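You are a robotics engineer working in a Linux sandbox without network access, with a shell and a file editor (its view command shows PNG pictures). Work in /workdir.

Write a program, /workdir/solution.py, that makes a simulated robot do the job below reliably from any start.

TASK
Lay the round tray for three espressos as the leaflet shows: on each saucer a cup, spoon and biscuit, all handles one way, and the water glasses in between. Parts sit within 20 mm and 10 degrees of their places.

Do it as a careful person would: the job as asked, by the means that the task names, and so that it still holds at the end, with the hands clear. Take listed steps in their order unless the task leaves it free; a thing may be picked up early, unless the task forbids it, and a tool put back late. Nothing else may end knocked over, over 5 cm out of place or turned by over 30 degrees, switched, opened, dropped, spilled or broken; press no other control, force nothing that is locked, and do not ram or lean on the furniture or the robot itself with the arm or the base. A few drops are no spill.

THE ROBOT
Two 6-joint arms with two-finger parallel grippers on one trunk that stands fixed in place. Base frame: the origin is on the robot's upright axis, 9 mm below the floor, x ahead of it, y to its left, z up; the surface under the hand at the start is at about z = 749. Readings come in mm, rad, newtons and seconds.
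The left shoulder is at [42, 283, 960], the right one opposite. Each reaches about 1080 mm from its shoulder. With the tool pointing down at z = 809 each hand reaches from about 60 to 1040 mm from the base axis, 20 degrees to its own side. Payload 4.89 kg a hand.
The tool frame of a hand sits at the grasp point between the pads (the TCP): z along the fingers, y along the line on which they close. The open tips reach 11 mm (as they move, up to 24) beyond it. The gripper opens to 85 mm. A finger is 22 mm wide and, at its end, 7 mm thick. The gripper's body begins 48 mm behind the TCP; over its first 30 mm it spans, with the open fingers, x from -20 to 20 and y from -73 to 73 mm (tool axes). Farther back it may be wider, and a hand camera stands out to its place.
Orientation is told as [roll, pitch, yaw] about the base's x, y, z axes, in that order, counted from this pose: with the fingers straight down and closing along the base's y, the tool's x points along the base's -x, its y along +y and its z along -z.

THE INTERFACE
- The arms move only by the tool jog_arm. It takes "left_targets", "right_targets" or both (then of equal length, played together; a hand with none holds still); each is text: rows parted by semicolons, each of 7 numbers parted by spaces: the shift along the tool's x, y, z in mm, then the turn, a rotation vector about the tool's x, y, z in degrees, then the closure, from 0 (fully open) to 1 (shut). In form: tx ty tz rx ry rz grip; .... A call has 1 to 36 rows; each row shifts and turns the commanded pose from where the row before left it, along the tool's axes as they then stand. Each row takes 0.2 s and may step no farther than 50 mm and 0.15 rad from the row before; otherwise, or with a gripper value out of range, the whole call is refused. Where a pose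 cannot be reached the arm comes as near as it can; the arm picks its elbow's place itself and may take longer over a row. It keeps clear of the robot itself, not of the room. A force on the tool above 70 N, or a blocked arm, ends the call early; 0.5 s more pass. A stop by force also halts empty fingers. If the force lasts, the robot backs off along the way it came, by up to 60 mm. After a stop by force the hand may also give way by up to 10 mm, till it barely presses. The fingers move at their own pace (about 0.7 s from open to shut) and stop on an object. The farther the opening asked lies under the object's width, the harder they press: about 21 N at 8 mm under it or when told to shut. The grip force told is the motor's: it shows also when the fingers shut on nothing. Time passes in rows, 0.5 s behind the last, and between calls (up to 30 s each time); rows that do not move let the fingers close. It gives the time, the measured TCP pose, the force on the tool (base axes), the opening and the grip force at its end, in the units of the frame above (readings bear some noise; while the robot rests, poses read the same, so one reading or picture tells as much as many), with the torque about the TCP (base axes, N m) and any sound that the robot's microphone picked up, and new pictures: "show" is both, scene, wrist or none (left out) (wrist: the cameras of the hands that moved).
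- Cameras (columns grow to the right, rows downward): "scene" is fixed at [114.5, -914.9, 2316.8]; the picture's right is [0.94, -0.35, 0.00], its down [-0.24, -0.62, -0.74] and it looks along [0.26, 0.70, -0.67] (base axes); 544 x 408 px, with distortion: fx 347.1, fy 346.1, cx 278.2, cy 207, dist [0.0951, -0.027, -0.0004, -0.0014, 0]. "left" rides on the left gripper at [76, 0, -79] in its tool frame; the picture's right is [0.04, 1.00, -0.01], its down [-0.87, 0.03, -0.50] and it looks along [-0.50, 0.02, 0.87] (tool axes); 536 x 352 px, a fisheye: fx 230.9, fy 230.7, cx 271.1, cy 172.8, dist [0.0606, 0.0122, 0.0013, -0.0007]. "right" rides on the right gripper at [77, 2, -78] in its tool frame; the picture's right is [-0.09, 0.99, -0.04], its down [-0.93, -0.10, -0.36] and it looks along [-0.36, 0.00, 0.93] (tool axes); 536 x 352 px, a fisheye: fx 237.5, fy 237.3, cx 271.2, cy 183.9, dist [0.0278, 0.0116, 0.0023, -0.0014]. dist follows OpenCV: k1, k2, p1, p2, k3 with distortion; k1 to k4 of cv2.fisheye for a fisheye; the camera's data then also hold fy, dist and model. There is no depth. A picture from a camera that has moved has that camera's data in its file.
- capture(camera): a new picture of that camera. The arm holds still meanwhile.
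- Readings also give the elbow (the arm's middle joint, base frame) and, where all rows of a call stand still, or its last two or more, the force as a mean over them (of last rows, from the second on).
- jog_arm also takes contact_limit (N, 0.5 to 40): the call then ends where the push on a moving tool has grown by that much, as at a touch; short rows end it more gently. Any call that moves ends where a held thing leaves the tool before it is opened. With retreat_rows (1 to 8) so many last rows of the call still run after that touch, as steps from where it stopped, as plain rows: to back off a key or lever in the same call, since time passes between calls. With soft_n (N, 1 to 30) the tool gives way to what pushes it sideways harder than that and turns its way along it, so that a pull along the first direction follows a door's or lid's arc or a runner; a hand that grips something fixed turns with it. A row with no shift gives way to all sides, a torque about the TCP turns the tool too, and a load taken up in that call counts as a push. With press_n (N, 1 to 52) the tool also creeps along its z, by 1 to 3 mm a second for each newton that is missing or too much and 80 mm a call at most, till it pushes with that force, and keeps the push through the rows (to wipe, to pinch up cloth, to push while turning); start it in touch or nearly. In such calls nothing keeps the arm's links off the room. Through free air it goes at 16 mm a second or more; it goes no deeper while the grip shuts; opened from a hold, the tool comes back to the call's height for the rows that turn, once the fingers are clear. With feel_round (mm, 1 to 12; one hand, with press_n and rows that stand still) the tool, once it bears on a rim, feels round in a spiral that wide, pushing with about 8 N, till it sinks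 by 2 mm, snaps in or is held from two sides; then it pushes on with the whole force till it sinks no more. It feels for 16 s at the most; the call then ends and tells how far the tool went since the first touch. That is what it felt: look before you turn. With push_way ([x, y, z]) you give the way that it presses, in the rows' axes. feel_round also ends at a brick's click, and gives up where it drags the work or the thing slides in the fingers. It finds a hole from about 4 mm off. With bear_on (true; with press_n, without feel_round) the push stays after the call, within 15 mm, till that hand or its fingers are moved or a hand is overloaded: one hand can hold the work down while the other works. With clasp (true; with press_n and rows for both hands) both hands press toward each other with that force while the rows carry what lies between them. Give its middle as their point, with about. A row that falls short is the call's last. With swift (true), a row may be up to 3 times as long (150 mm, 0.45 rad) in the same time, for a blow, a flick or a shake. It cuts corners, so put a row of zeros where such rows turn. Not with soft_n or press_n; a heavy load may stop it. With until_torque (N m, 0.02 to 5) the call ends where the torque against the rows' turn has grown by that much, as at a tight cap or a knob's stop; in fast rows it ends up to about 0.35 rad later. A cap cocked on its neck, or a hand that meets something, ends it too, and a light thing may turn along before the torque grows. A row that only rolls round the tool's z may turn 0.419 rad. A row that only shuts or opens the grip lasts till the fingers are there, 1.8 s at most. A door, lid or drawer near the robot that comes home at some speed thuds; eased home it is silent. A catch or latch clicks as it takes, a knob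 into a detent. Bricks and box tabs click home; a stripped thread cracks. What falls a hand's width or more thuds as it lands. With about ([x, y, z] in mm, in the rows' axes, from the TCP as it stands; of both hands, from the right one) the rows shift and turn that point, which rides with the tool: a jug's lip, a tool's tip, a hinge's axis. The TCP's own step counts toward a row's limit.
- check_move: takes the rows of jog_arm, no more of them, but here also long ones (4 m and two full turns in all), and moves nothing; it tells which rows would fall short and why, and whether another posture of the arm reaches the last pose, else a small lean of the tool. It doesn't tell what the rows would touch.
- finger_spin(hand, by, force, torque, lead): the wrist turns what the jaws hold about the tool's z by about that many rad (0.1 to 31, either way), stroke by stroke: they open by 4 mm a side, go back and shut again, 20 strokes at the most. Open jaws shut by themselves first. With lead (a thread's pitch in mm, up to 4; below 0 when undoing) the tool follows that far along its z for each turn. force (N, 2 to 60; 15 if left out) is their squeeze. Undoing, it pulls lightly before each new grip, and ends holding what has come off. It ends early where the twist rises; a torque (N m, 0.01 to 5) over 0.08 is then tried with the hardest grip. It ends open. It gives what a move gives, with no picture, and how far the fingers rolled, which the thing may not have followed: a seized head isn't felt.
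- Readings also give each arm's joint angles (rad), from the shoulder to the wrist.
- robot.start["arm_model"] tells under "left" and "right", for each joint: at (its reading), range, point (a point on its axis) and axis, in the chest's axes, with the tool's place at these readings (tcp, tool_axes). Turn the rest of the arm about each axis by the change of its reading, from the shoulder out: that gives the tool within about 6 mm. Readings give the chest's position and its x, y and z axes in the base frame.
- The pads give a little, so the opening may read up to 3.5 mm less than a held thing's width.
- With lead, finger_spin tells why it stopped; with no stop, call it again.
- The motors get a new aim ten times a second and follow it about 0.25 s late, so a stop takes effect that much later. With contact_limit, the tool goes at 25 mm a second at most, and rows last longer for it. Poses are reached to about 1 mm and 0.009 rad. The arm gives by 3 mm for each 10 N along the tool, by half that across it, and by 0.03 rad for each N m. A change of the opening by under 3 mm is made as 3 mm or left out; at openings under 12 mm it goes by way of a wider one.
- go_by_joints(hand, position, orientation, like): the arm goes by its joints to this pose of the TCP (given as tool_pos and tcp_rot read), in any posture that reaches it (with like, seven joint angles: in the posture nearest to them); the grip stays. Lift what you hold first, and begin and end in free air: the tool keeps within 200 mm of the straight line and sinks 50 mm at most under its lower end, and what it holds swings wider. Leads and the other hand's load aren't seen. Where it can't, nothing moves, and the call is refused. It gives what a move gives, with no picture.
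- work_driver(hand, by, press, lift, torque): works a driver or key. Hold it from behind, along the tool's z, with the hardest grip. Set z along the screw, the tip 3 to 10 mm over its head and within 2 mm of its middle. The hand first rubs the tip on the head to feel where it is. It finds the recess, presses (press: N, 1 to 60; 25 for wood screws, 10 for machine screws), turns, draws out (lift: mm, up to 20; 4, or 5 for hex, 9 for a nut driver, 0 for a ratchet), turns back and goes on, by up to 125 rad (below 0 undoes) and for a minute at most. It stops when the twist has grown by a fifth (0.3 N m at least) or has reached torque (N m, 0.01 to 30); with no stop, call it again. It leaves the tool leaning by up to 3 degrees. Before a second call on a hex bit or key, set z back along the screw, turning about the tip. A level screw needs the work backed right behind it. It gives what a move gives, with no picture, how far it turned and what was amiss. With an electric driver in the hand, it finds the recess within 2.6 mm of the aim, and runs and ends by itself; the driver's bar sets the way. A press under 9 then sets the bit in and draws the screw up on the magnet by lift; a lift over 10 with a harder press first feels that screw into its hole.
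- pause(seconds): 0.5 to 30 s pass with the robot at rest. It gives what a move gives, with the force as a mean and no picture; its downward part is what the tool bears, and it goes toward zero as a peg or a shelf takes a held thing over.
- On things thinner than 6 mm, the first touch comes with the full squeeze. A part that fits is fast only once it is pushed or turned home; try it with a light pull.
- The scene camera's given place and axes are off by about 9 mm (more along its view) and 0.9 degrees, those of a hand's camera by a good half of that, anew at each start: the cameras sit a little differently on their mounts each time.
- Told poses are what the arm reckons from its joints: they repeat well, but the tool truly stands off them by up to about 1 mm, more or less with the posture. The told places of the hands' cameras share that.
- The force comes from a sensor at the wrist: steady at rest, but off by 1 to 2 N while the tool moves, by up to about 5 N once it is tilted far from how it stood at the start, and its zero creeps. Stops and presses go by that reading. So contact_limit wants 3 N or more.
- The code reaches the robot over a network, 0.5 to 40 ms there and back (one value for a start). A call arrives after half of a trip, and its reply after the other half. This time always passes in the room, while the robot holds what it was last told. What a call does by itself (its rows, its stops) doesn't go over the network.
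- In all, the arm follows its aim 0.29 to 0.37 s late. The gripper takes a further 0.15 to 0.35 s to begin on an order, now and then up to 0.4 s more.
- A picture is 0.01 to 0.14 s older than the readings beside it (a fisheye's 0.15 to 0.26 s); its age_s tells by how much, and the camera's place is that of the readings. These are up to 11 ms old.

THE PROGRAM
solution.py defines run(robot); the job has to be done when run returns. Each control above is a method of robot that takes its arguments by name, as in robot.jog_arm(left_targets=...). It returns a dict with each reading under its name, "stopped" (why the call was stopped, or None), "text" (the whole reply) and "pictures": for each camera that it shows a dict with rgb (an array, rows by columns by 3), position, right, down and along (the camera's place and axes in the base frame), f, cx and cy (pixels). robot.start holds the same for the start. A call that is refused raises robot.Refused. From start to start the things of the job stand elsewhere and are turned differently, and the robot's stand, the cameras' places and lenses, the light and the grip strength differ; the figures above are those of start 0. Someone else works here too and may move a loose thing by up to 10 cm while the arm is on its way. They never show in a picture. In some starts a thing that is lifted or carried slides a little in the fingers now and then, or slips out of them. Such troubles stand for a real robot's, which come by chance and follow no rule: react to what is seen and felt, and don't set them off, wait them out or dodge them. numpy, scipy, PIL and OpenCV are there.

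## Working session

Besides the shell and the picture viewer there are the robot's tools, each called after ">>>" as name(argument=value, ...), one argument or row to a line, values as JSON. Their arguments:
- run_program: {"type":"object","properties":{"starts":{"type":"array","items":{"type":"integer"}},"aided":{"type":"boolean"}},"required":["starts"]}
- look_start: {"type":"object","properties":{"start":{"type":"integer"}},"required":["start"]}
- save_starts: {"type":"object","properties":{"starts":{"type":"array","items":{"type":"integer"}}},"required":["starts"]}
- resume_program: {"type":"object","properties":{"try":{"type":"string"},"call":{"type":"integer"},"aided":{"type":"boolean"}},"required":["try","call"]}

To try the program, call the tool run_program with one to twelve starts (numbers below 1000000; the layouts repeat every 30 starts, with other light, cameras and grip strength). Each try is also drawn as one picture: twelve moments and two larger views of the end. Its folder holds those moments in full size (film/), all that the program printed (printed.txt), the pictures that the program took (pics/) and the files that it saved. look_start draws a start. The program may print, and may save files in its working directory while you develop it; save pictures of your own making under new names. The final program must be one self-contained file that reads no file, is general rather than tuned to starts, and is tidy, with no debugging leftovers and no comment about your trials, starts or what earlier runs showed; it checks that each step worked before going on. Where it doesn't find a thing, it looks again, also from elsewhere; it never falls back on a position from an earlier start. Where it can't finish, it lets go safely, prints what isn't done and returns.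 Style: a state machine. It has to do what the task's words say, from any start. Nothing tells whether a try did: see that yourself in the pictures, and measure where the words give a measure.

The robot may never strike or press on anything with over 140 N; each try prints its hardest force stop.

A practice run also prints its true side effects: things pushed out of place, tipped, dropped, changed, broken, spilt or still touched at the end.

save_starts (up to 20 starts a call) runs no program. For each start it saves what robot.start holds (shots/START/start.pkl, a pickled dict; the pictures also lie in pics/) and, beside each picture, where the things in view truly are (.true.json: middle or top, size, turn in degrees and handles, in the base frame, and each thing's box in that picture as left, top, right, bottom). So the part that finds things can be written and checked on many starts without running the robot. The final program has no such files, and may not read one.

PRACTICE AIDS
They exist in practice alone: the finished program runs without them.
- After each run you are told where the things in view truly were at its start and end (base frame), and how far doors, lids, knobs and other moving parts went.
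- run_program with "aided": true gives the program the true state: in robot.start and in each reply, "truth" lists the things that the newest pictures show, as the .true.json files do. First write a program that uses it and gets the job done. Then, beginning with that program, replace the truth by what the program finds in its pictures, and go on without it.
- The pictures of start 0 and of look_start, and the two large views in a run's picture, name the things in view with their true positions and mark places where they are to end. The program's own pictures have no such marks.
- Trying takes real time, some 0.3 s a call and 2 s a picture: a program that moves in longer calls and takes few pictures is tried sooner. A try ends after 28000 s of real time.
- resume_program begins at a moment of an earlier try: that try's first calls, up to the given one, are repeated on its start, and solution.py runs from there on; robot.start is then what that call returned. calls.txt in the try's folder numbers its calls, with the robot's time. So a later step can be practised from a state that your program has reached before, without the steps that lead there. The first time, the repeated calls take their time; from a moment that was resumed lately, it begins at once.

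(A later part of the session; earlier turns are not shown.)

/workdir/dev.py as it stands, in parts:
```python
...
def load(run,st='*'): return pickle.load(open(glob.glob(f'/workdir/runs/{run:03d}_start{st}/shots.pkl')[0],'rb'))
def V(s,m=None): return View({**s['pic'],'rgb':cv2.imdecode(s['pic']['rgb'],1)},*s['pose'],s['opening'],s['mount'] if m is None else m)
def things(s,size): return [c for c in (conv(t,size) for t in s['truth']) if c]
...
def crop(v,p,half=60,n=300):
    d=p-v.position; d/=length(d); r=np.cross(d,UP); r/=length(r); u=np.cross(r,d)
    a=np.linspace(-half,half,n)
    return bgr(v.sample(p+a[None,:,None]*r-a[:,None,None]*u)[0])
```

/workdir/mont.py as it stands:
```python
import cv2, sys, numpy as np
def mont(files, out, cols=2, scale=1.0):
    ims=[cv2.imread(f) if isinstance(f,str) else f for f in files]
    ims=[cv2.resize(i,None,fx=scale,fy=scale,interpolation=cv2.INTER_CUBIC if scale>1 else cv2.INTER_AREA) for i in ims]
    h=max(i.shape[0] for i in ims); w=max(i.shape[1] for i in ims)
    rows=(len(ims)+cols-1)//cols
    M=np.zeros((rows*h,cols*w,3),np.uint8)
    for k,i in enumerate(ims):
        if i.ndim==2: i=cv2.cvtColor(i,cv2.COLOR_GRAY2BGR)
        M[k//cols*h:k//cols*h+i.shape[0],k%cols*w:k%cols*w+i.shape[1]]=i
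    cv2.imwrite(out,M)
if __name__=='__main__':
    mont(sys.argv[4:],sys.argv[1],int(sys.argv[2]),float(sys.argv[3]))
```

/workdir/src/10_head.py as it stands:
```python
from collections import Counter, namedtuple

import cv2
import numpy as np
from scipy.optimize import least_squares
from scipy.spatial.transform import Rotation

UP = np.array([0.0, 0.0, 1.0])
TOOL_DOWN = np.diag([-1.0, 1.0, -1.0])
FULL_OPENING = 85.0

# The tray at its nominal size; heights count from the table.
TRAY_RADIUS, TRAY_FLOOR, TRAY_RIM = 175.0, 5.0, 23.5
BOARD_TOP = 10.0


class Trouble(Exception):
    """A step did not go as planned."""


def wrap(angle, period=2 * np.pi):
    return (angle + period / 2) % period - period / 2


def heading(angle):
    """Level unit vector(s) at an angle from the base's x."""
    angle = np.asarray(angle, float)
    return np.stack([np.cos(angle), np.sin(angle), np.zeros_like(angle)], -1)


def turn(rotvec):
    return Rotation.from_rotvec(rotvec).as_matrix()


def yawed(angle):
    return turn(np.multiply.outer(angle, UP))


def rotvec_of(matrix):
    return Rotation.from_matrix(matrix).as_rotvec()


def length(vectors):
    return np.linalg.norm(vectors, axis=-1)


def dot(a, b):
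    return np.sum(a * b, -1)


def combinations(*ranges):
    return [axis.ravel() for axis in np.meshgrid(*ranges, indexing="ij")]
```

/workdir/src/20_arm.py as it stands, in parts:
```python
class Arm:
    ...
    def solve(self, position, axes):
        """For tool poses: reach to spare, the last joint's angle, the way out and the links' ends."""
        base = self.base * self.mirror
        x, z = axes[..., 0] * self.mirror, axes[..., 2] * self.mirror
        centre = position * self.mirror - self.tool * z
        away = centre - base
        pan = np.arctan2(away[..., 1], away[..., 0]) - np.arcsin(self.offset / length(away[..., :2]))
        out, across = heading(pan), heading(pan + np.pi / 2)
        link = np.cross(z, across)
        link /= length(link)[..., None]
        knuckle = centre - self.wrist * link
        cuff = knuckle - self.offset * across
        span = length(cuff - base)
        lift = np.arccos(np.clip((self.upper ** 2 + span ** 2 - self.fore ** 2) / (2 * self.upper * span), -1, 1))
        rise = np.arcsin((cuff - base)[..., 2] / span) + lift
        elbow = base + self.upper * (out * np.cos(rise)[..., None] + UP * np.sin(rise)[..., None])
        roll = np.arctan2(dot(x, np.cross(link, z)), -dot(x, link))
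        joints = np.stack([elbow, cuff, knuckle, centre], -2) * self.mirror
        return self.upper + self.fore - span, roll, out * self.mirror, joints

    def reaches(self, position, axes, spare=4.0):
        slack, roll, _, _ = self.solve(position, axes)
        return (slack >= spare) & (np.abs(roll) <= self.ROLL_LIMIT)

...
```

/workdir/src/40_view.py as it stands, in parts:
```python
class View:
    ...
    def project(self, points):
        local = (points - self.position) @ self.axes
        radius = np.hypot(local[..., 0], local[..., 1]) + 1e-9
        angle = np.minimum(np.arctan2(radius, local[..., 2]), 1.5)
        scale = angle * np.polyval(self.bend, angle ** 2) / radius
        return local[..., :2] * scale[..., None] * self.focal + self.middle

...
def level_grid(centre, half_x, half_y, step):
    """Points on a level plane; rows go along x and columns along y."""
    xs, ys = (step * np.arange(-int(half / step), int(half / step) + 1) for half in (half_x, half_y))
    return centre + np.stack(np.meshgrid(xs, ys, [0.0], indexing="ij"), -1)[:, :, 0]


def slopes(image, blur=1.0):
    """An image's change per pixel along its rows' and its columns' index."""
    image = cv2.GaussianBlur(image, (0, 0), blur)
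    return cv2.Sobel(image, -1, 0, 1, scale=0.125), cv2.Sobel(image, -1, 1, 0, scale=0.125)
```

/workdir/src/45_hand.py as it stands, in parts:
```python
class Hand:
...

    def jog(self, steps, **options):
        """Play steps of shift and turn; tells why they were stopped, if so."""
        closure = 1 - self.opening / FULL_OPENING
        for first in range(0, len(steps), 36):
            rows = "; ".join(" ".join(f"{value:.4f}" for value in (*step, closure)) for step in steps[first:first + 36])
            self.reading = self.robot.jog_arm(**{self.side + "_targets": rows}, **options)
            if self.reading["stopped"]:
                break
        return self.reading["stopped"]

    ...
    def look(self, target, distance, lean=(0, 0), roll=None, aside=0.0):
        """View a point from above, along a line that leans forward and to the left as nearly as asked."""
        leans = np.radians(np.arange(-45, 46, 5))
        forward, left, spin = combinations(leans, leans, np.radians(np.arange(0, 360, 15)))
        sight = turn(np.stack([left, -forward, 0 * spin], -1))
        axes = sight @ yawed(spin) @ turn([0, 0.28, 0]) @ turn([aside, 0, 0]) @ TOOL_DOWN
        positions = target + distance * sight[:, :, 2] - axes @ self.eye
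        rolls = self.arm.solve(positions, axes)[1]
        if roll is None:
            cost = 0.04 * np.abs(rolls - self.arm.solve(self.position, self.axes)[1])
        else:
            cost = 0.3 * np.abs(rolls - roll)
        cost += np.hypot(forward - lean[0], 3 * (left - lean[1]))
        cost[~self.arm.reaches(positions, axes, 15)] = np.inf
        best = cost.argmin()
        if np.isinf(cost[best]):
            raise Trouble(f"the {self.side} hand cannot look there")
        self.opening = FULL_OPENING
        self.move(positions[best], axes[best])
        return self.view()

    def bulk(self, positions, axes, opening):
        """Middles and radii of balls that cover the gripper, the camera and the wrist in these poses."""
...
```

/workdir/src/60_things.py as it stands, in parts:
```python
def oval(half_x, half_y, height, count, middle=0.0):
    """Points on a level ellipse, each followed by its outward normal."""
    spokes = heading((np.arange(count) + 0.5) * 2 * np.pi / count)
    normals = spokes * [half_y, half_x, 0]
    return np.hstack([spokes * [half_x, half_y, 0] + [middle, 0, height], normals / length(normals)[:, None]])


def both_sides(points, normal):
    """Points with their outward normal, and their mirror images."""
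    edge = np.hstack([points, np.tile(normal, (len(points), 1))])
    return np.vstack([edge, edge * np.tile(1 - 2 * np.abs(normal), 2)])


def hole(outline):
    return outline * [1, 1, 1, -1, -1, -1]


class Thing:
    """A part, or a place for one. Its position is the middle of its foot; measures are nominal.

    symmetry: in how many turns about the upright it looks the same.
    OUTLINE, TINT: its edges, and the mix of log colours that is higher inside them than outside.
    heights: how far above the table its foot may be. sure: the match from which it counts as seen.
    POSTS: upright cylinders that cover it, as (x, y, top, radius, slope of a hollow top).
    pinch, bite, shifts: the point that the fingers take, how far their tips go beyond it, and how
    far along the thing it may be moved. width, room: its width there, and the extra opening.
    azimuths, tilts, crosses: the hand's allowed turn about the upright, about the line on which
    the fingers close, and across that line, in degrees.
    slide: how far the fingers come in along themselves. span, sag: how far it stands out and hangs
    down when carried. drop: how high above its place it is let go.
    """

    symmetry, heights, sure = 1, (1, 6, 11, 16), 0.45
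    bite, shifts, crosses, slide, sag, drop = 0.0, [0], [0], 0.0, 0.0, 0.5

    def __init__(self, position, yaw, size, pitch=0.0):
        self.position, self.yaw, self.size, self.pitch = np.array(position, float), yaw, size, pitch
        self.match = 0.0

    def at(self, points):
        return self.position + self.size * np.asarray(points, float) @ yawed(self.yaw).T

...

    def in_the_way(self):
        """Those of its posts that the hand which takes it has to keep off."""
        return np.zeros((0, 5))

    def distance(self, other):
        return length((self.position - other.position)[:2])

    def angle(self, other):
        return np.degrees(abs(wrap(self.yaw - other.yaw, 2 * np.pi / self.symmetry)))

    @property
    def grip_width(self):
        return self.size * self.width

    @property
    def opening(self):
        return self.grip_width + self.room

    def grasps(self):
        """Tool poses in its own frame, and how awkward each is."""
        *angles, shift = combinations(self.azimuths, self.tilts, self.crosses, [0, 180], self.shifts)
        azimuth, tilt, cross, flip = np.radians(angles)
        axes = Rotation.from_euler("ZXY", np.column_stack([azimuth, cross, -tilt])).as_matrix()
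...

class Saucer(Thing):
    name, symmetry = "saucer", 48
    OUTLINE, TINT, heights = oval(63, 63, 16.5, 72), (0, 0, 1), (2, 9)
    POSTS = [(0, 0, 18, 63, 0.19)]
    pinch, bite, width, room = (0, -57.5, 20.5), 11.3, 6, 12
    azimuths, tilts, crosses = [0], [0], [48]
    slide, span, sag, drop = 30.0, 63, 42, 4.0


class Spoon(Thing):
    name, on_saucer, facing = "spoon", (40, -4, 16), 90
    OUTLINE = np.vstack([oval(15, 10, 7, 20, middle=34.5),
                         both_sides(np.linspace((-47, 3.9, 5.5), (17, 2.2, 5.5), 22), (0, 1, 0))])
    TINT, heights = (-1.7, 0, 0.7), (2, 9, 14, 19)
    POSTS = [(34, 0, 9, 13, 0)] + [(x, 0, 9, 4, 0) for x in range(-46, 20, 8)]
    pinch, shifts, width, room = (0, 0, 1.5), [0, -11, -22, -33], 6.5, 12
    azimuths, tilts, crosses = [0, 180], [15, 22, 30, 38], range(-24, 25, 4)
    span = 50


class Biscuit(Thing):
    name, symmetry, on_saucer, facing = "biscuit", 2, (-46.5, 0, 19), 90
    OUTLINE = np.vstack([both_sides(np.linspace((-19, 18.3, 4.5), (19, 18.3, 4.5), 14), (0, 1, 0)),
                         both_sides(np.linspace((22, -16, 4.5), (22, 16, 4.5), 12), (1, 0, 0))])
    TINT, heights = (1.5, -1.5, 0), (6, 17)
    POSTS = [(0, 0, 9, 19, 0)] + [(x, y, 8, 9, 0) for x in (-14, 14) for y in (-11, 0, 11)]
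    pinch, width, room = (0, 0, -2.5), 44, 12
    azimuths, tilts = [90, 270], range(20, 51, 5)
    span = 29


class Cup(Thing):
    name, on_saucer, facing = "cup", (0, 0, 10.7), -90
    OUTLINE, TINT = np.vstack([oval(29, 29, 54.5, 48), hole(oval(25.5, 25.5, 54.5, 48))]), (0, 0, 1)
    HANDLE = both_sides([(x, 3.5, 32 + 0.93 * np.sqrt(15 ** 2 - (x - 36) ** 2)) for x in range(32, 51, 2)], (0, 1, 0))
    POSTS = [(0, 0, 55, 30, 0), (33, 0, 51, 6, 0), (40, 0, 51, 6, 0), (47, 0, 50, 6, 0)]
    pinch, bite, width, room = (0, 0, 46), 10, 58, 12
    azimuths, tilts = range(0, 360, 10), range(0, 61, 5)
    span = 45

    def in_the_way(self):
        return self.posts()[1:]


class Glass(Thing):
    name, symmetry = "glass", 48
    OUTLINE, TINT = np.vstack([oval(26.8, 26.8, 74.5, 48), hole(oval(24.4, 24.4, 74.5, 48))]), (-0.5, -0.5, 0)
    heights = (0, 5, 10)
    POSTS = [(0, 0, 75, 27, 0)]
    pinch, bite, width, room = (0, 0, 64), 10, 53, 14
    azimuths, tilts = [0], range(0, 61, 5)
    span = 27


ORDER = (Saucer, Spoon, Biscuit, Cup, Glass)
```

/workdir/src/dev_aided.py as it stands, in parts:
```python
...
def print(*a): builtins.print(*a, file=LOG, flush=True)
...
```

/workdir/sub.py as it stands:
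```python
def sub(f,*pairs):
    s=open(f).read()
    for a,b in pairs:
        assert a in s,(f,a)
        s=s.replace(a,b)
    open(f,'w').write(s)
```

View /workdir/v/a.png

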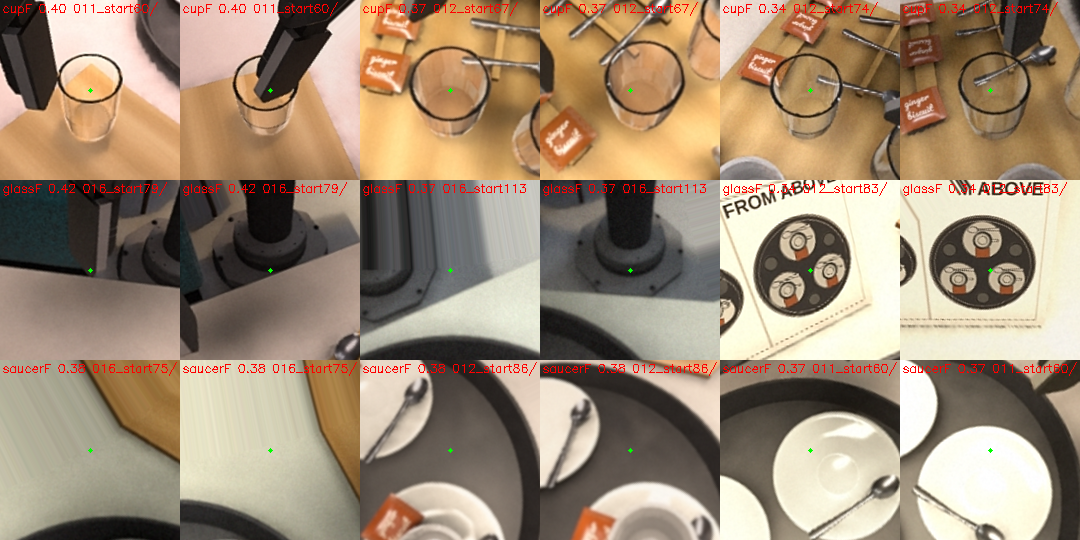

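```bash
cd /workdir; cp -r src /tmp/src_old; python - <<'E'
from sub import sub
sub('src/60_things.py',
("""    OUTLINE, TINT: its edges, and the mix of log colours that is higher inside them than outside.
    heights: how far above the table its foot may be. sure: the match from which it counts as seen.
""","""    EDGES, sure: the pieces of its outline, and how well each must match for it to count as seen.
    TINT, contrast: the mix of log colours that falls outward across them, and what is a faint fall.
    heights: how far above the table its foot may be. sweep: the step in which its yaw is tried.
"""),
("""    symmetry, heights, sure = 1, (1, 6, 11, 16), 0.45
""","""    symmetry, contrast, heights, sweep, tall = 1, 0.04, (0, 5, 10, 16), 0, False
"""),
("""        self.match = 0.0
""","""        self.match, self.in_sight = 0.0, 1.0
"""),
("""class Saucer(Thing):
    name, symmetry = "saucer", 48
    OUTLINE, TINT, heights = oval(63, 63, 16.5, 72), (0, 0, 1), (2, 9)
""","""class Tray(Thing):
    EDGES, sure, TINT, heights = [oval(TRAY_RADIUS, TRAY_RADIUS, TRAY_RIM, 120)], [0.55], (-0.5, -0.5, 0), [0]
    POSTS = [(0, 0, 26, TRAY_RADIUS, 1.15), (0, 0, TRAY_FLOOR, 3000, 0)]


class Saucer(Thing):
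    name, symmetry = "saucer", 48
    EDGES, sure, TINT, heights = [oval(63, 63, 15, 72)], [0.5], (0, 0, 1), (3, 10)
"""),
("""    OUTLINE = np.vstack([oval(15, 10, 7, 20, middle=34.5),
                         both_sides(np.linspace((-47, 3.9, 5.5), (17, 2.2, 5.5), 22), (0, 1, 0))])
    TINT, heights = (-1.7, 0, 0.7), (2, 9, 14, 19)
""","""    EDGES = [oval(14.5, 9.7, 5.5, 20, middle=34), both_sides(np.linspace((-47, 4.2, 4), (17, 2.4, 4), 22), (0, 1, 0))]
    sure, TINT, contrast, heights, sweep = [0.4, 0.2], (-1.7, 0, 0.7), 0.15, (3, 10, 15, 20), 4
"""),
("""    OUTLINE = np.vstack([both_sides(np.linspace((-19, 18.3, 4.5), (19, 18.3, 4.5), 14), (0, 1, 0)),
                         both_sides(np.linspace((22, -16, 4.5), (22, 16, 4.5), 12), (1, 0, 0))])
    TINT, heights = (1.5, -1.5, 0), (6, 17)
""","""    EDGES = [both_sides(np.linspace((-19, 18.3, 4), (19, 18.3, 4), 14), (0, 1, 0)),
             both_sides(np.linspace((22, -16, 4), (22, 16, 4), 12), (1, 0, 0))]
    sure, TINT, contrast, heights, sweep = [0.34, 0.34], (1.5, -1.5, 0), 0.2, (4, 12, 20), 7.5
"""),
("""    name, on_saucer, facing = "cup", (0, 0, 10.7), -90
    OUTLINE, TINT = np.vstack([oval(29, 29, 54.5, 48), hole(oval(25.5, 25.5, 54.5, 48))]), (0, 0, 1)
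    HANDLE = both_sides([(x, 3.5, 32 + 0.93 * np.sqrt(15 ** 2 - (x - 36) ** 2)) for x in range(32, 51, 2)], (0, 1, 0))
""","""    name, tall, on_saucer, facing = "cup", True, (0, 0, 10.7), -90
    EDGES, sure, TINT = [hole(oval(25.5, 25.5, 55, 48)), oval(29, 29, 55, 48)], [0.55, -0.2], (0, 0, 1)
    HANDLE = np.array([(36.6 + 9.8 * np.cos(angle), 0, 35.5 + 11.8 * np.sin(angle)) for angle in np.linspace(-1.75, 1.9, 24)])
    HANDLE_RADIUS = 2.56
"""),
("""    name, symmetry = "glass", 48
    OUTLINE, TINT = np.vstack([oval(26.8, 26.8, 74.5, 48), hole(oval(24.4, 24.4, 74.5, 48))]), (-0.5, -0.5, 0)
    heights = (0, 5, 10)
""","""    name, tall, symmetry = "glass", True, 48
    EDGES, sure, TINT = [hole(oval(24.7, 24.7, 72, 48)), oval(27.1, 27.1, 72, 48)], [0.5, 0.4], (-0.5, -0.5, 0)
"""))
E
cat > src/65_finder.py <<'E'


def agreement(across, along, faint):
    """Near 1 where the tint falls clearly across an edge and stays the same along it."""
    return across / (np.hypot(across, 2 * along) + faint)


class Finder:
    """Finds things of one kind by matching their outline to the edges in some views."""

    STEP = 1.3

    def __init__(self, kind, size, views, cups=()):
        self.kind, self.size, self.views = kind, size, views
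        self.outline = np.vstack(kind.EDGES)
        self.tints, self.clears = {}, {}
        for view in views:
            tint, clear = cv2.GaussianBlur(np.log(view.rgb + 12) @ np.float32(kind.TINT), (0, 0), 0.6), view.clear.copy()
            if kind is Spoon:
                # Fill in the streak of light on the steel.
                tint = cv2.morphologyEx(tint, cv2.MORPH_CLOSE, cv2.getStructuringElement(cv2.MORPH_ELLIPSE, (7, 7)))
            for cup in cups:
                body = cup.at(np.vstack([oval(30, 30, 55, 24), oval(24, 24, 10, 24)])[:, :3])
                cv2.fillConvexPoly(clear, cv2.convexHull(view.project(body).astype(np.int32)), 0)
            self.tints[view], self.clears[view] = tint, clear

    def sample(self, view, points):
        """The tint at a grid of points, and which of them are in plain sight."""
        pixels = view.project(points).astype(np.float32)
        return (cv2.remap(self.tints[view], pixels, None, cv2.INTER_CUBIC),
                cv2.remap(self.clears[view], pixels, None, cv2.INTER_NEAREST))

    def edge(self, view, points, normals, tangents):
        """The tint's fall across an edge and along it, and which of its points are in plain sight."""
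        tints, clears = zip(*(self.sample(view, points + 1.1 * way) for way in (-normals, normals, -tangents, tangents)))
        return tints[0] - tints[1], tints[2] - tints[3], clears[0] * clears[1]

    def edges(self, poses):
        """The same for the outline in poses (x, y, z, yaw, pitch); indexed by view, pose and point."""
        turns = yawed(poses[:, 3]).transpose(0, 2, 1)
        points, normals = poses[:, None, :3] + self.size * self.outline[:, :3] @ turns, self.outline[:, 3:] @ turns
        points[..., 2] += np.outer(poses[:, 4], self.size * self.outline[:, 0])
        return np.stack([self.edge(view, points, normals, np.cross(UP, normals)) for view in self.views], 1)

    def refine(self, thing):
        """The best match near a thing's pose. A match above zero means that it is there."""
        kind, depth = self.kind, len(self.views) > 1
        steps = [1, 1, 3 * depth, np.radians(kind.sweep) / 2.7, 0.05 * (depth and kind is Spoon)]
        moves = np.column_stack(combinations(*[[0, -step, step] if step else [0] for step in steps]))
        pose = np.array([*thing.position, thing.yaw, thing.pitch])
        weights = self.edges(pose[None])[2]
        for scale in (2, 1, 1, 1, 0.5, 0.5, 0.25, 0.25, 0.12):
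            poses = pose + scale * moves
            across, along, _ = self.edges(poses)
            sharpness = (weights * across / np.sqrt(np.hypot(across, along) + 0.05)).mean((0, 2))
            pose = poses[np.argmax(sharpness - 0.3 * poses[:, 4] ** 2)]
        across, along, _ = self.edges(pose[None])
        firsts = np.cumsum([0] + [len(edge) for edge in kind.EDGES[:-1]])
        fit, seen, whole = (np.add.reduceat(values.sum((0, 1)), firsts) for values in
                            (weights * agreement(across, along, kind.contrast), weights, np.ones_like(weights)))
        found = kind(pose[:3], pose[3], self.size, pose[4])
        found.match, found.in_sight = (fit / (seen + 1) - kind.sure).min(), (seen / whole).min()
        return found

    def handle_yaw(self, cup, expected=None):
        """The way in which a cup's handle points; it may be lighter or darker than what is behind it."""
        yaws = np.radians(np.arange(0, 360, 1.0))
        points = cup.position + self.size * Cup.HANDLE @ yawed(yaws).transpose(0, 2, 1)
        score = 0 if expected is None else 0.12 * (np.abs(wrap(yaws - expected)) < 0.4)
        for view in self.views:
            rays = unit(points - view.position)
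            normals = np.cross(unit(np.gradient(points, axis=1)), rays)
            both = 1
            for side in (unit(normals), -unit(normals)):
                across, along, clear = self.edge(view, points + self.size * Cup.HANDLE_RADIUS * side, side, np.cross(rays, side))
                weights = clear * length(normals)
                both = both * (dot(weights, np.abs(agreement(across, along, 0.012))) + 1) / (weights.sum(1) + 3)
            score = score + np.sqrt(both) / len(self.views)
        return yaws[score.argmax()]

    def search(self, centre, radius):
        """The things round a point on the table, the surest first."""
        kind, outline = self.kind, self.outline
        half = int(self.size * length(outline[:, :2]).max() / self.STEP) + 1
        grid = level_grid(centre, radius + half * self.STEP, radius + half * self.STEP, self.STEP)
        best, poses = np.zeros(grid.shape[:2], np.float32), np.zeros((*grid.shape[:2], 2))
        for height in kind.heights:
            field, count = 0, 0
            for view in self.views:
                tint, clear = self.sample(view, grid + (height + self.size * outline[:, 2].mean()) * UP)
                slope = np.array(slopes(tint, 0.6))
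                field, count = field - slope * clear / (np.hypot(*slope) + 0.5 * kind.contrast), count + clear
            field /= np.maximum(count, 0.6 * len(self.views))
            for yaw in np.radians(np.arange(0, 360 / kind.symmetry, kind.sweep or 360)):
                cells = np.round(self.size * outline[:, :3] @ yawed(yaw).T / self.STEP).astype(int) + half
                normals = np.vstack([edge[:, 3:] / len(edge) for edge in kind.EDGES]) @ yawed(yaw).T
                kernel = np.zeros((2 * half + 1, 2 * half + 1, 3), np.float32)
                np.add.at(kernel, (cells[:, 0], cells[:, 1]), normals)
                score = sum(cv2.filter2D(field[axis], -1, kernel[..., axis]) for axis in (0, 1))
                poses[score > best] = height, yaw
                best = np.maximum(best, score)
        best[length(grid - centre) > radius] = 0
        found = []
        while best.max() > 0.5 * sum(kind.sure) and len(found) < 7:
            cell = np.unravel_index(best.argmax(), best.shape)
            found.append(self.refine(kind(grid[cell] + poses[cell][0] * UP, poses[cell][1], self.size)))
            best[length(grid - grid[cell]) < 18] = 0
        return sorted((thing for thing in found if thing.match > 0 and thing.in_sight > 0.55), key=lambda thing: -thing.match)
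E
python - <<'E'
from sub import sub
sub('src/10_head.py',("def dot(a, b):","def unit(vectors):\n    return vectors / length(vectors)[..., None]\n\n\ndef dot(a, b):"))
sub('src/20_arm.py',("""        link = np.cross(z, across)
        link /= length(link)[..., None]
""","""        link = unit(np.cross(z, across))
"""))
E
cat > t14.py <<'E'
from dev import *
np.set_printoptions(precision=2)
rng=np.random.default_rng(0); A={}
for f in sorted(glob.glob(sys.argv[1])):
    D=pickle.load(open(f,'rb')); size=D['tray'][2]
    for s in D['shots']:
        if s['tag']!='hover': continue
        v=V(s); T=things(s,size); cups=[t for t in T if type(t) is Cup]
        for t in T:
            d=length((t.position-s['target'])[:2]); me=d<5 and t.name==s['kind']
            if not(me or t.tall and d<170): continue
            K=type(t); F=Finder(K,size,[v],[] if t.tall else cups)
            k=F.refine(K(t.position+rng.uniform(-1.5,1.5,3),t.yaw,size)); o=F.refine(K(t.position+heading(rng.uniform(0,7))*rng.uniform(20,60),t.yaw,size))
            y=np.degrees(wrap((Finder(Cup,size,[v],[k]).handle_yaw(k,t.yaw) if K is Cup else k.yaw)-t.yaw))
            A.setdefault((t.name,bool(me)),[]).append((k.match,k.in_sight,k.distance(t),abs(y),o.match,o.in_sight))
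for k in sorted(A):
    a=np.array(A[k]); g=a[a[:,1]>.5]; print(k,len(a),'in sight',len(g),'match',np.sort(g[:,0])[:4],'dist',np.sort(g[:,2])[-3:],'yaw',np.sort(g[:,3])[-3:],'false',np.sort(a[a[:,5]>.5,4])[-3:], np.sort(a[:,1])[:5] if k[1] else '')
E
time python t14.py 'runs/01[126]_*/shots.pkl'; grep -h "cup.*ERR" runs/01[26]_*/log.txt | awk '{printf "%s ", $4}'; grep -h GONE runs/01*/log.txt runs/011*/printed.txt | cut -c1-110 | head -20
```

```text
('biscuit', True) 37 in sight 37 match [0.05 0.12 0.13 0.13] dist [1.77 2.27 2.75] yaw [1.06 1.39 1.72] false [-0.17 -0.01 -0.01] [0.68 1.   1.   1.   1.  ]
('cup', False) 63 in sight 48 match [-0.25 -0.15  0.13  0.13] dist [5.04 5.88 6.1 ] yaw [126. 149. 156.] false [-0.26 -0.23 -0.22] 
('cup', True) 29 in sight 29 match [-0.25 -0.15 -0.14 -0.14] dist [3.26 3.55 3.79] yaw [ 74.  84. 125.] false [-0.33 -0.31 -0.23] [1. 1. 1. 1. 1.]
('glass', False) 199 in sight 134 match [-0.57 -0.53 -0.45 -0.44] dist [6.42 7.26 7.33] yaw [0. 0. 0.] false [-0.3  -0.29 -0.26] 
('glass', True) 27 in sight 27 match [0.27 0.37 0.37 0.38] dist [3.33 3.38 4.51] yaw [0. 0. 0.] false [-0.39 -0.39 -0.39] [1. 1. 1. 1. 1.]
('saucer', True) 33 in sight 33 match [0.1  0.24 0.24 0.27] dist [3.06 3.15 3.37] yaw [0. 0. 0.] false [-0.38 -0.34 -0.33] [0.86 0.86 0.88 0.88 0.88]
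('spoon', True) 50 in sight 42 match [-0.08  0.02  0.05  0.05] dist [3.31 4.86 4.9 ] yaw [0.93 1.11 1.11] false [-0.21 -0.17 -0.13] [0.   0.18 0.2  0.2  0.2 ]
0.1 0.0 0.1 0.0 0.7 0.7 0.3 2.7 0.4 0.9 0.2    GONE 253.3 spoon [ 716.  -429.   762.5] [array([ 712. , -444. ,  760.5]), array([ 760. , -448. ,  761.5]), 
   GONE 377.9 spoon [ 820.  -461.   762.5] [array([ 991. , -195. ,  769.5]), array([860. , -83. , 768.5]), arr
   GONE 703.8 cup [825.  -72.5 764. ] [array([ 793.4, -236.6,  764. ]), array([821.8, -69.7, 764. ]), array([ 
   GONE 703.8 spoon [859.  -85.  767.5] [array([ 991. , -195. ,  769.5]), array([850. , -87. , 766.5]), array(
   GONE 738.4 biscuit [780.  -63.  766.5] [array([783. , -70. , 766.5]), array([ 912. , -175. ,  766.5]), arra
   GONE 779.5 cup [821.8 -69.7 764. ] [array([ 793.4, -236.6,  764. ]), array([833. , -71.7, 764. ]), array([ 
   GONE 779.5 spoon [850.  -87.  766.5] [array([ 991. , -195. ,  769.5]), array([860. , -88. , 767.5]), array(
real	0m8.086s
user	0m7.736s
sys	0m0.351s
```

```bash
cd /workdir; python - <<'E'
from sub import sub
sub('src/65_finder.py',("""        for scale in (2, 1, 1, 1, 0.5, 0.5, 0.25, 0.25, 0.12):
            poses = pose + scale * moves
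""","""        around = np.pad(level_grid(np.zeros(3), 6, 6, 1.2).reshape(-1, 3), ((0, 0), (0, 2)))
        for changes in [around] + [scale * moves for scale in (2, 1, 1, 0.5, 0.5, 0.25, 0.25, 0.12)]:
            poses = pose + changes
"""))
sub('t14.py',("            A.setdefault","            if k.in_sight>.5 and (k.match<0 or abs(y)>10 and me): ims.append(crop(v,t.at([0,0,30*t.tall]),70,170)); cv2.putText(ims[-1],f'{t.name} {me} {k.match:.2f} {y:.0f}',(2,12),0,.4,(0,0,255))\n            A.setdefault"),("A={}","A={}; ims=[]"))
open('t14.py','a').write("if ims: mont(ims[:16],'v/a.png',8)\n")
E
python t14.py 'runs/01[126]_*/shots.pkl'
```

```text
('biscuit', True) 37 in sight 37 match [0.05 0.12 0.13 0.14] dist [1.77 2.29 2.83] yaw [1.06 1.39 1.72] false [-0.14 -0.05  0.11] [0.68 1.   1.   1.   1.  ]
('cup', False) 63 in sight 48 match [-0.25 -0.16  0.12  0.13] dist [5.05 5.86 6.08] yaw [126. 150. 156.] false [-0.26 -0.21 -0.17] 
('cup', True) 29 in sight 29 match [-0.25 -0.15 -0.14 -0.14] dist [3.29 3.55 3.73] yaw [ 74.  84. 125.] false [-0.32 -0.32 -0.21] [1. 1. 1. 1. 1.]
('glass', False) 199 in sight 134 match [-0.19 -0.18 -0.17 -0.16] dist [7.32 7.33 8.65] yaw [0. 0. 0.] false [-0.29 -0.27 -0.26] 
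('glass', True) 27 in sight 27 match [0.26 0.37 0.37 0.38] dist [3.29 3.3  4.5 ] yaw [0. 0. 0.] false [-0.33 -0.33 -0.32] [1. 1. 1. 1. 1.]
('saucer', True) 33 in sight 33 match [0.1  0.24 0.24 0.27] dist [3.04 3.25 3.49] yaw [0. 0. 0.] false [-0.35 -0.33 -0.3 ] [0.86 0.86 0.88 0.88 0.88]
('spoon', True) 50 in sight 42 match [-0.01  0.02  0.05  0.05] dist [3.25 5.27 7.13] yaw [1.11 1.11 1.11] false [-0.16 -0.11  0.24] [0.   0.18 0.2  0.2  0.2 ]
```

View /workdir/v/a.png

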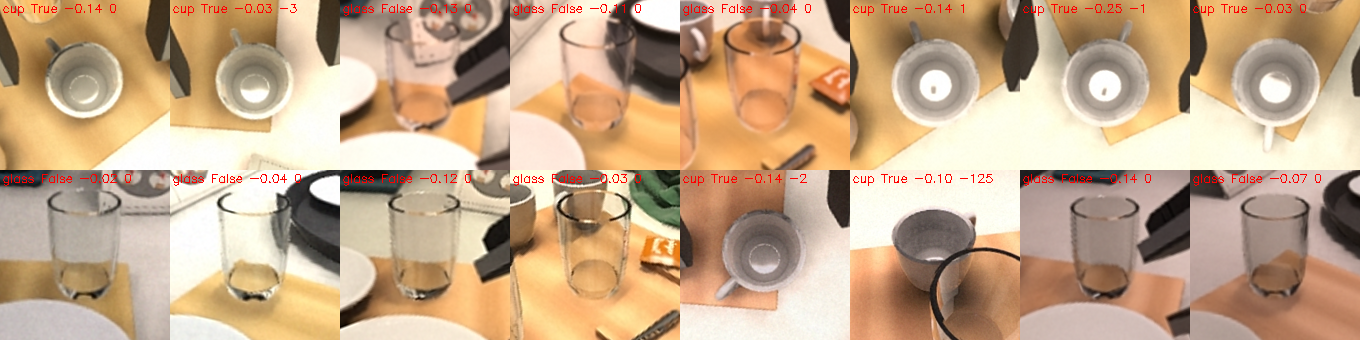

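```bash
cd /workdir; python - <<'E'
from sub import sub
sub('src/65_finder.py',("""        found.match, found.in_sight = (fit / (seen + 1) - kind.sure).min(), (seen / whole).min()
""","""        found.match, found.in_sight = (fit / (seen + 1) - kind.sure).min(), (seen / whole).min()
        found.likeness = fit.sum() / (seen.sum() + 1)
"""),("""\"\"\"The best match near a thing's pose. A match above zero means that it is there.\"\"\"""","""\"\"\"The best match near a thing's pose.\"\"\""""))
sub('src/60_things.py',("""        self.match, self.in_sight = 0.0, 1.0
""","""        # As last seen: its worst piece's margin, the whole outline's match, and the share in sight.
        self.match, self.likeness, self.in_sight = 0.0, 0.0, 0.0
"""),
("""    def in_the_way(self):
        \"\"\"Those""","""    def turned(self, angle):
        return type(self)(self.position, self.yaw + angle, self.size)

    def in_the_way(self):
        \"\"\"Those"""))
sub('src/45_hand.py',("""        cost[~self.arm.reaches(positions, axes, 15)] = np.inf
""","""        cost[~self.arm.reaches(positions, axes, 15) | (positions[:, 2] < target[2] + 90)] = np.inf
"""),
("""    def jog(self, steps""","""    @property
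    def holds(self):
        return self.width > self.opening + 1.5 and self.reading[self.side + "_gripper_force"] > 5

    def jog(self, steps"""))
E
cat > src/70_plan.py <<'E'


Plan = namedtuple("Plan", "cost hand thing place pick put")


def gaps(middles, radii, posts):
    """For each pose and post, the least gap between the post and the pose's balls."""
    least = np.full((len(middles), len(posts)), np.inf)
    low, high = middles.min(0) - radii[:, None], middles.max(0) + radii[:, None]
    for index, (x, y, top, radius, slope) in enumerate(posts):
        near = (low[:, 2] < top + 30) & (np.maximum(low[:, :2] - [x, y], [x, y] - high[:, :2]).max(1) < radius + 30)
        if near.any():
            points = middles[:, near]
            aside = np.hypot(points[..., 0] - x, points[..., 1] - y) - radius
            above = points[..., 2] - top - slope * np.minimum(aside, 0)
            gap = np.hypot(np.maximum(aside, 0), np.maximum(above, 0)) + np.minimum(np.maximum(aside, above), 0)
            least[:, index] = (gap - radii[near]).min(1)
    return least


class Planner:
    """Chooses the hand and the grasp that move one thing among the others."""

    DETOUR = 1.5

    def __init__(self, hands, table, thing, failed):
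        self.hands, self.table, self.thing, self.failed = hands, table, thing, failed
        self.posts = table.posts(without=thing)
        self.rated = {}

    def rate(self, hand, thing):
        """For each grasp of a thing where it stands: its cost and the tool's pose."""
        offsets, frames, awkward = thing.grasps()
        turns = yawed(thing.yaw + np.arange(thing.symmetry) * 2 * np.pi / thing.symmetry)
        positions, axes = thing.position + offsets @ turns.transpose(0, 2, 1), turns[:, None] @ frames
        slack, roll, out, _ = hand.arm.solve(positions, axes)
        cost = (awkward + 0.3 * np.maximum(1 - slack / 30, 0) ** 2 + 0.004 * roll ** 2
                + 1.5 * np.maximum(-dot(axes[..., 2], out), 0) ** 2)
        for position, frame in self.failed:
            cost += 0.6 * ((length(positions - position) < 8) & (axes[..., 2] @ frame[:, 2] > 0.98))
        able = hand.arm.reaches(positions, axes) & hand.arm.reaches(positions + 30 * UP, axes)
        cost[~able] = np.inf
        if able.any():
            posts = np.concatenate([self.posts, thing.in_the_way()])
            stages = [(thing.slide, thing.opening), (0, thing.opening if thing.slide else thing.grip_width)]
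            gap = np.min([gaps(*hand.bulk((positions - back * axes[..., 2])[able], axes[able], opening), posts)
                          for back, opening in stages], 0)
            gap[:, posts[:, 2] > self.table.height + 45] -= 3
            if not thing.bite:
                # The tips stay above the wide things that a flat one lies on.
                wide = posts[:, 3] > 50
                rise = np.clip(0.3 - gap[:, wide].min(1), 0, 5)
                gap[:, wide] += rise[:, None]
                positions[able] += np.outer(rise, UP)
                cost[able] += 0.15 * rise
            tight = np.maximum(1 - gap / 10, 0) ** 2 + np.maximum(-gap, 0)
            cost[able] += np.where(gap.min(1) > -2, tight.sum(1), np.inf)
        best = cost.argmin(0), np.arange(len(offsets))
        return cost[best], positions[best], axes[best]

    def rating(self, hand, thing):
        if (hand, thing) not in self.rated:
            self.rated[hand, thing] = self.rate(hand, thing)
        return self.rated[hand, thing]

    def direct(self, thing, place):
        """The best way from one pose to another in a single grasp; it costs infinity if there is none."""
        plan = Plan(np.inf, None, thing, place, None, None)
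        for hand in self.hands:
            pick_cost, *picks = self.rating(hand, thing)
            if np.isfinite(pick_cost).any():
                put_cost, *puts = self.rating(hand, place)
                cost = pick_cost + put_cost
                best = cost.argmin()
                if cost[best] < plan.cost:
                    plan = Plan(cost[best], hand, thing, place, [pose[best] for pose in picks], [pose[best] for pose in puts])
        return plan

    def stops(self):
        """Poses on the tray, in the glasses' empty places, in which a tall thing can be set down for a while."""
        thing, stops = self.thing, []
        others = self.posts[self.posts[:, 3] < 50]
        for place in self.table.places(Glass):
            for yaw in np.radians(np.arange(0, 360 / thing.symmetry, 60)):
                stop = type(thing)(place.position, yaw, thing.size)
                own = stop.posts()[:, None]
                if stop.distance(thing) > 30 and (length(own[..., :2] - others[:, :2]) > own[..., 3] + others[:, 3] + 2).all():
                    stops.append(stop)
        return stops

    def to(self, place):
        """The first move on the way to a place, with the cost of the whole way."""
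        plan = self.direct(self.thing, place)
        for stop in self.stops() if self.thing.tall and plan.cost > self.DETOUR + 0.5 else ():
            first = self.direct(self.thing, stop)
            cost = first.cost + self.DETOUR + self.direct(stop, place).cost
            if cost < plan.cost:
                plan = first._replace(cost=cost)
        return plan

    def aside(self):
        """The best move out of the way."""
        return cheapest(self.direct(self.thing, stop) for stop in self.stops())


def cheapest(plans):
    return min(plans, key=lambda plan: plan.cost, default=Plan(np.inf, *[None] * 5))
E
cat > src/80_table.py <<'E'


class Table:
    """What is known of the tray, the parts and their places."""

    # The leaflet's plan: bearings about the tray's middle from the back, far places first.
    SAUCER_RING, SAUCER_BEARINGS = 92.0, np.radians([0, 120, -120])
    GLASS_RING, GLASS_BEARINGS = 121.0, np.radians([60, -60, 180])
    # How far from the middle of the views things are seen well, and at all.
    NEAR, FAR = 100.0, 165.0

    def __init__(self, rim, radius, facing):
        self.size = radius / TRAY_RADIUS
        self.tray = Tray(rim - self.size * TRAY_RIM * UP, facing, self.size)
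        self.height = self.tray.position[2]
        self.things, self.felt = [], []

    def all_of(self, kind):
        """The parts of a kind, the surest first."""
        return sorted((thing for thing in self.things if isinstance(thing, kind)), key=lambda thing: -thing.match)

    def nearest(self, place, within=np.inf):
        """The part of the place's kind that is nearest to it, or None."""
        near = [thing for thing in self.all_of(type(place)) if thing.distance(place) < within]
        return min(near, key=place.distance, default=None)

    def is_filled(self, place, distance, angle):
        thing = self.nearest(place, distance)
        return thing is not None and thing.angle(place) < angle

    def places(self, kind):
        tray = self.tray
        if kind is Glass:
            return [Glass(point, 0, self.size) for point in tray.at(self.GLASS_RING * heading(self.GLASS_BEARINGS) + TRAY_FLOOR * UP)]
        saucers = [Saucer(point, 0, self.size) for point in tray.at(self.SAUCER_RING * heading(self.SAUCER_BEARINGS) + TRAY_FLOOR * UP)]
        if kind is Saucer:
            return saucers
        places = []
        for saucer in saucers:
            saucer.position[:2] = (self.nearest(saucer, 30) or saucer).position[:2]
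            position = saucer.position + tray.at(kind.on_saucer) - tray.position
            places.append(kind(position, tray.yaw + np.radians(kind.facing), self.size))
        return places

    def posts(self, without=None):
        return np.vstack([thing.posts() for thing in [self.tray] + self.things if thing is not without] + self.felt)

    def finder(self, kind, views):
        return Finder(kind, self.size, views, () if kind.tall else self.all_of(Cup))

    def update(self, views, point, afresh):
        """Take in what some views show round a point; with afresh, look for parts even if none is missing."""
        spot = Thing([*point[:2], self.height], 0, self.size)
        if spot.distance(self.tray) < 140:
            for tray in self.finder(Tray, views).search(self.tray.position, 120)[:1]:
                if tray.distance(self.tray) > 5:
                    self.tray.position[:2] = tray.position[:2]
        for kind in reversed(ORDER):
            finder = self.finder(kind, views)
            for thing in self.all_of(kind):
                if thing.distance(spot) < self.FAR:
                    self.follow(thing, finder, thing.distance(spot) < self.NEAR)
            if afresh or kind.tall or len(self.all_of(kind)) < COVERS:
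                for found in finder.search(spot.position, self.FAR):
                    if not any(found.clashes(thing) for thing in self.things):
                        self.add(found, views)

    def follow(self, thing, finder, near):
        """Measure a known part again, or forget it if it is plainly not there."""
        found = finder.refine(thing)
        if found.in_sight > 0.6:
            is_there = found.match > -0.1 if near else found.likeness > 0.3
            if near or not is_there:
                self.things.remove(thing)
            if near and is_there:
                self.add(found, finder.views, thing.yaw)

    def add(self, thing, views, expected_yaw=None):
        if isinstance(thing, Cup):
            thing.yaw = Finder(Cup, self.size, views, [thing]).handle_yaw(thing, expected_yaw)
        self.things.append(thing)

    def is_unchanged(self, thing, view):
        """Whether a view shows a part, and the tall ones round it, where they were."""
        for other in self.things:
            if other is thing or other.tall and other.distance(thing) < 130:
                found = self.finder(type(other), [view]).refine(other)
                if found.in_sight > 0.6 and (found.likeness < 0.28 or other is thing and found.distance(other) > 6):
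                    return False
        return True
E
python - <<'E'
from sub import sub
sub('src/60_things.py',("""    def turned(self, angle):
        return type(self)(self.position, self.yaw + angle, self.size)

""",""),
("""    @property
    def grip_width""","""    def clashes(self, other):
        \"\"\"Whether the two cannot both be there.\"\"\"
        return (type(other) is type(self) or self.tall and other.tall) and self.distance(other) < self.apart

    @property
    def grip_width"""),
("    symmetry, contrast, heights, sweep, tall = 1, 0.04, (0, 5, 10, 16), 0, False\n","    symmetry, tall, apart, contrast, heights, sweep = 1, False, 40, 0.04, (0, 5, 10, 16), 0\n"),
("""    name, on_saucer, facing = "spoon", (40, -4, 16), 90""","""    name, apart, on_saucer, facing = "spoon", 12, (40, -4, 16), 90"""),
("""    name, symmetry, on_saucer, facing = "biscuit", 2, (-46.5, 0, 19), 90""","""    name, symmetry, apart, on_saucer, facing = "biscuit", 2, 28, (-46.5, 0, 19), 90"""),
("""    span = 50
""","""    span = 50

    def clashes(self, other):
        return isinstance(other, Spoon) and length(self.at([34, 0, 0]) - other.at([34, 0, 0])) < self.apart
"""),
("    symmetry: in how many turns about the upright it looks the same.\n","    symmetry: in how many turns about the upright it looks the same. apart: how near two can be.\n"))
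sub('src/10_head.py',("BOARD_TOP = 10.0\n","BOARD_TOP = 10.0\nCOVERS = 3\n"))
E
grep -h "STOP\|: the\|: it\|: bad\|: no" runs/01[26]*/log.txt | cut -c1-160 | sort | uniq -c; grep -n "rail" -A3 runs/016*/log.txt | head -30
```

```text
      1    left 0.9 width 0.0 29.4 stopped in row 2 (right hand): the held thing left the tool; the commanded pose is now the measured one lean [ 30.  -10.4]
      3 inspect: no way
      2 pick: bad grip
      1 pick: the hand met something 10.2
      1 pick: the hand met something 10.4
      1 pick: the hand met something 9.8
runs/016_start104/log.txt:22:   rail 2.4 17.5
runs/016_start104/log.txt-23-   GONE 253.3 spoon [ 716.  -429.   762.5] [array([ 712. , -444. ,  760.5]), array([ 760. , -448. ,  761.5]), array([ 820. , -461. ,  762.5])]
runs/016_start104/log.txt-24-   left 0.5 width 8.2 38.4 None lean [-15.   -7.7]
runs/016_start104/log.txt-25-   lifted 8.2 39
--
runs/016_start104/log.txt:30:   rail 4.3 18.4
runs/016_start104/log.txt-31-   left 0.7 width 7.1 38.4 None lean [15.  -7.7]
runs/016_start104/log.txt-32-   lifted 7.1 38
runs/016_start104/log.txt-33-   there 7.1
--
runs/016_start104/log.txt:37:   rail 3.1 18.2
runs/016_start104/log.txt-38-   left 0.9 width 0.0 29.4 stopped in row 2 (right hand): the held thing left the tool; the commanded pose is now the measured one lean [ 30.  -10.4]
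runs/016_start104/log.txt-39-pick: bad grip
runs/016_start104/log.txt-40-   GONE 377.9 spoon [ 820.  -461.   762.5] [array([ 991. , -195. ,  769.5]), array([860. , -83. , 768.5]), array([ 820. , -466. ,  761.5])]
--
runs/016_start113/log.txt:28:   rail 4.0 16.2
runs/016_start113/log.txt-29-   left 0.3 width 8.4 32.7 None lean [15.  -7.7]
runs/016_start113/log.txt-30-   lifted 8.4 39
runs/016_start113/log.txt-31-   there 8.4
--
runs/016_start113/log.txt:35:   rail 4.0 17.3
runs/016_start113/log.txt-36-   left 0.5 width 7.5 32.8 None lean [15.  -7.7]
runs/016_start113/log.txt-37-   lifted 7.5 99
runs/016_start113/log.txt-38-   there 7.5
--
runs/016_start75/log.txt:29:   rail 4.5 20.2
runs/016_start75/log.txt-30-   left 0.2 width 7.2 27.1 None lean [-15.    7.7]
runs/016_start75/log.txt-31-   lifted 7.2 73
runs/016_start75/log.txt-32-   there 7.2
--
```

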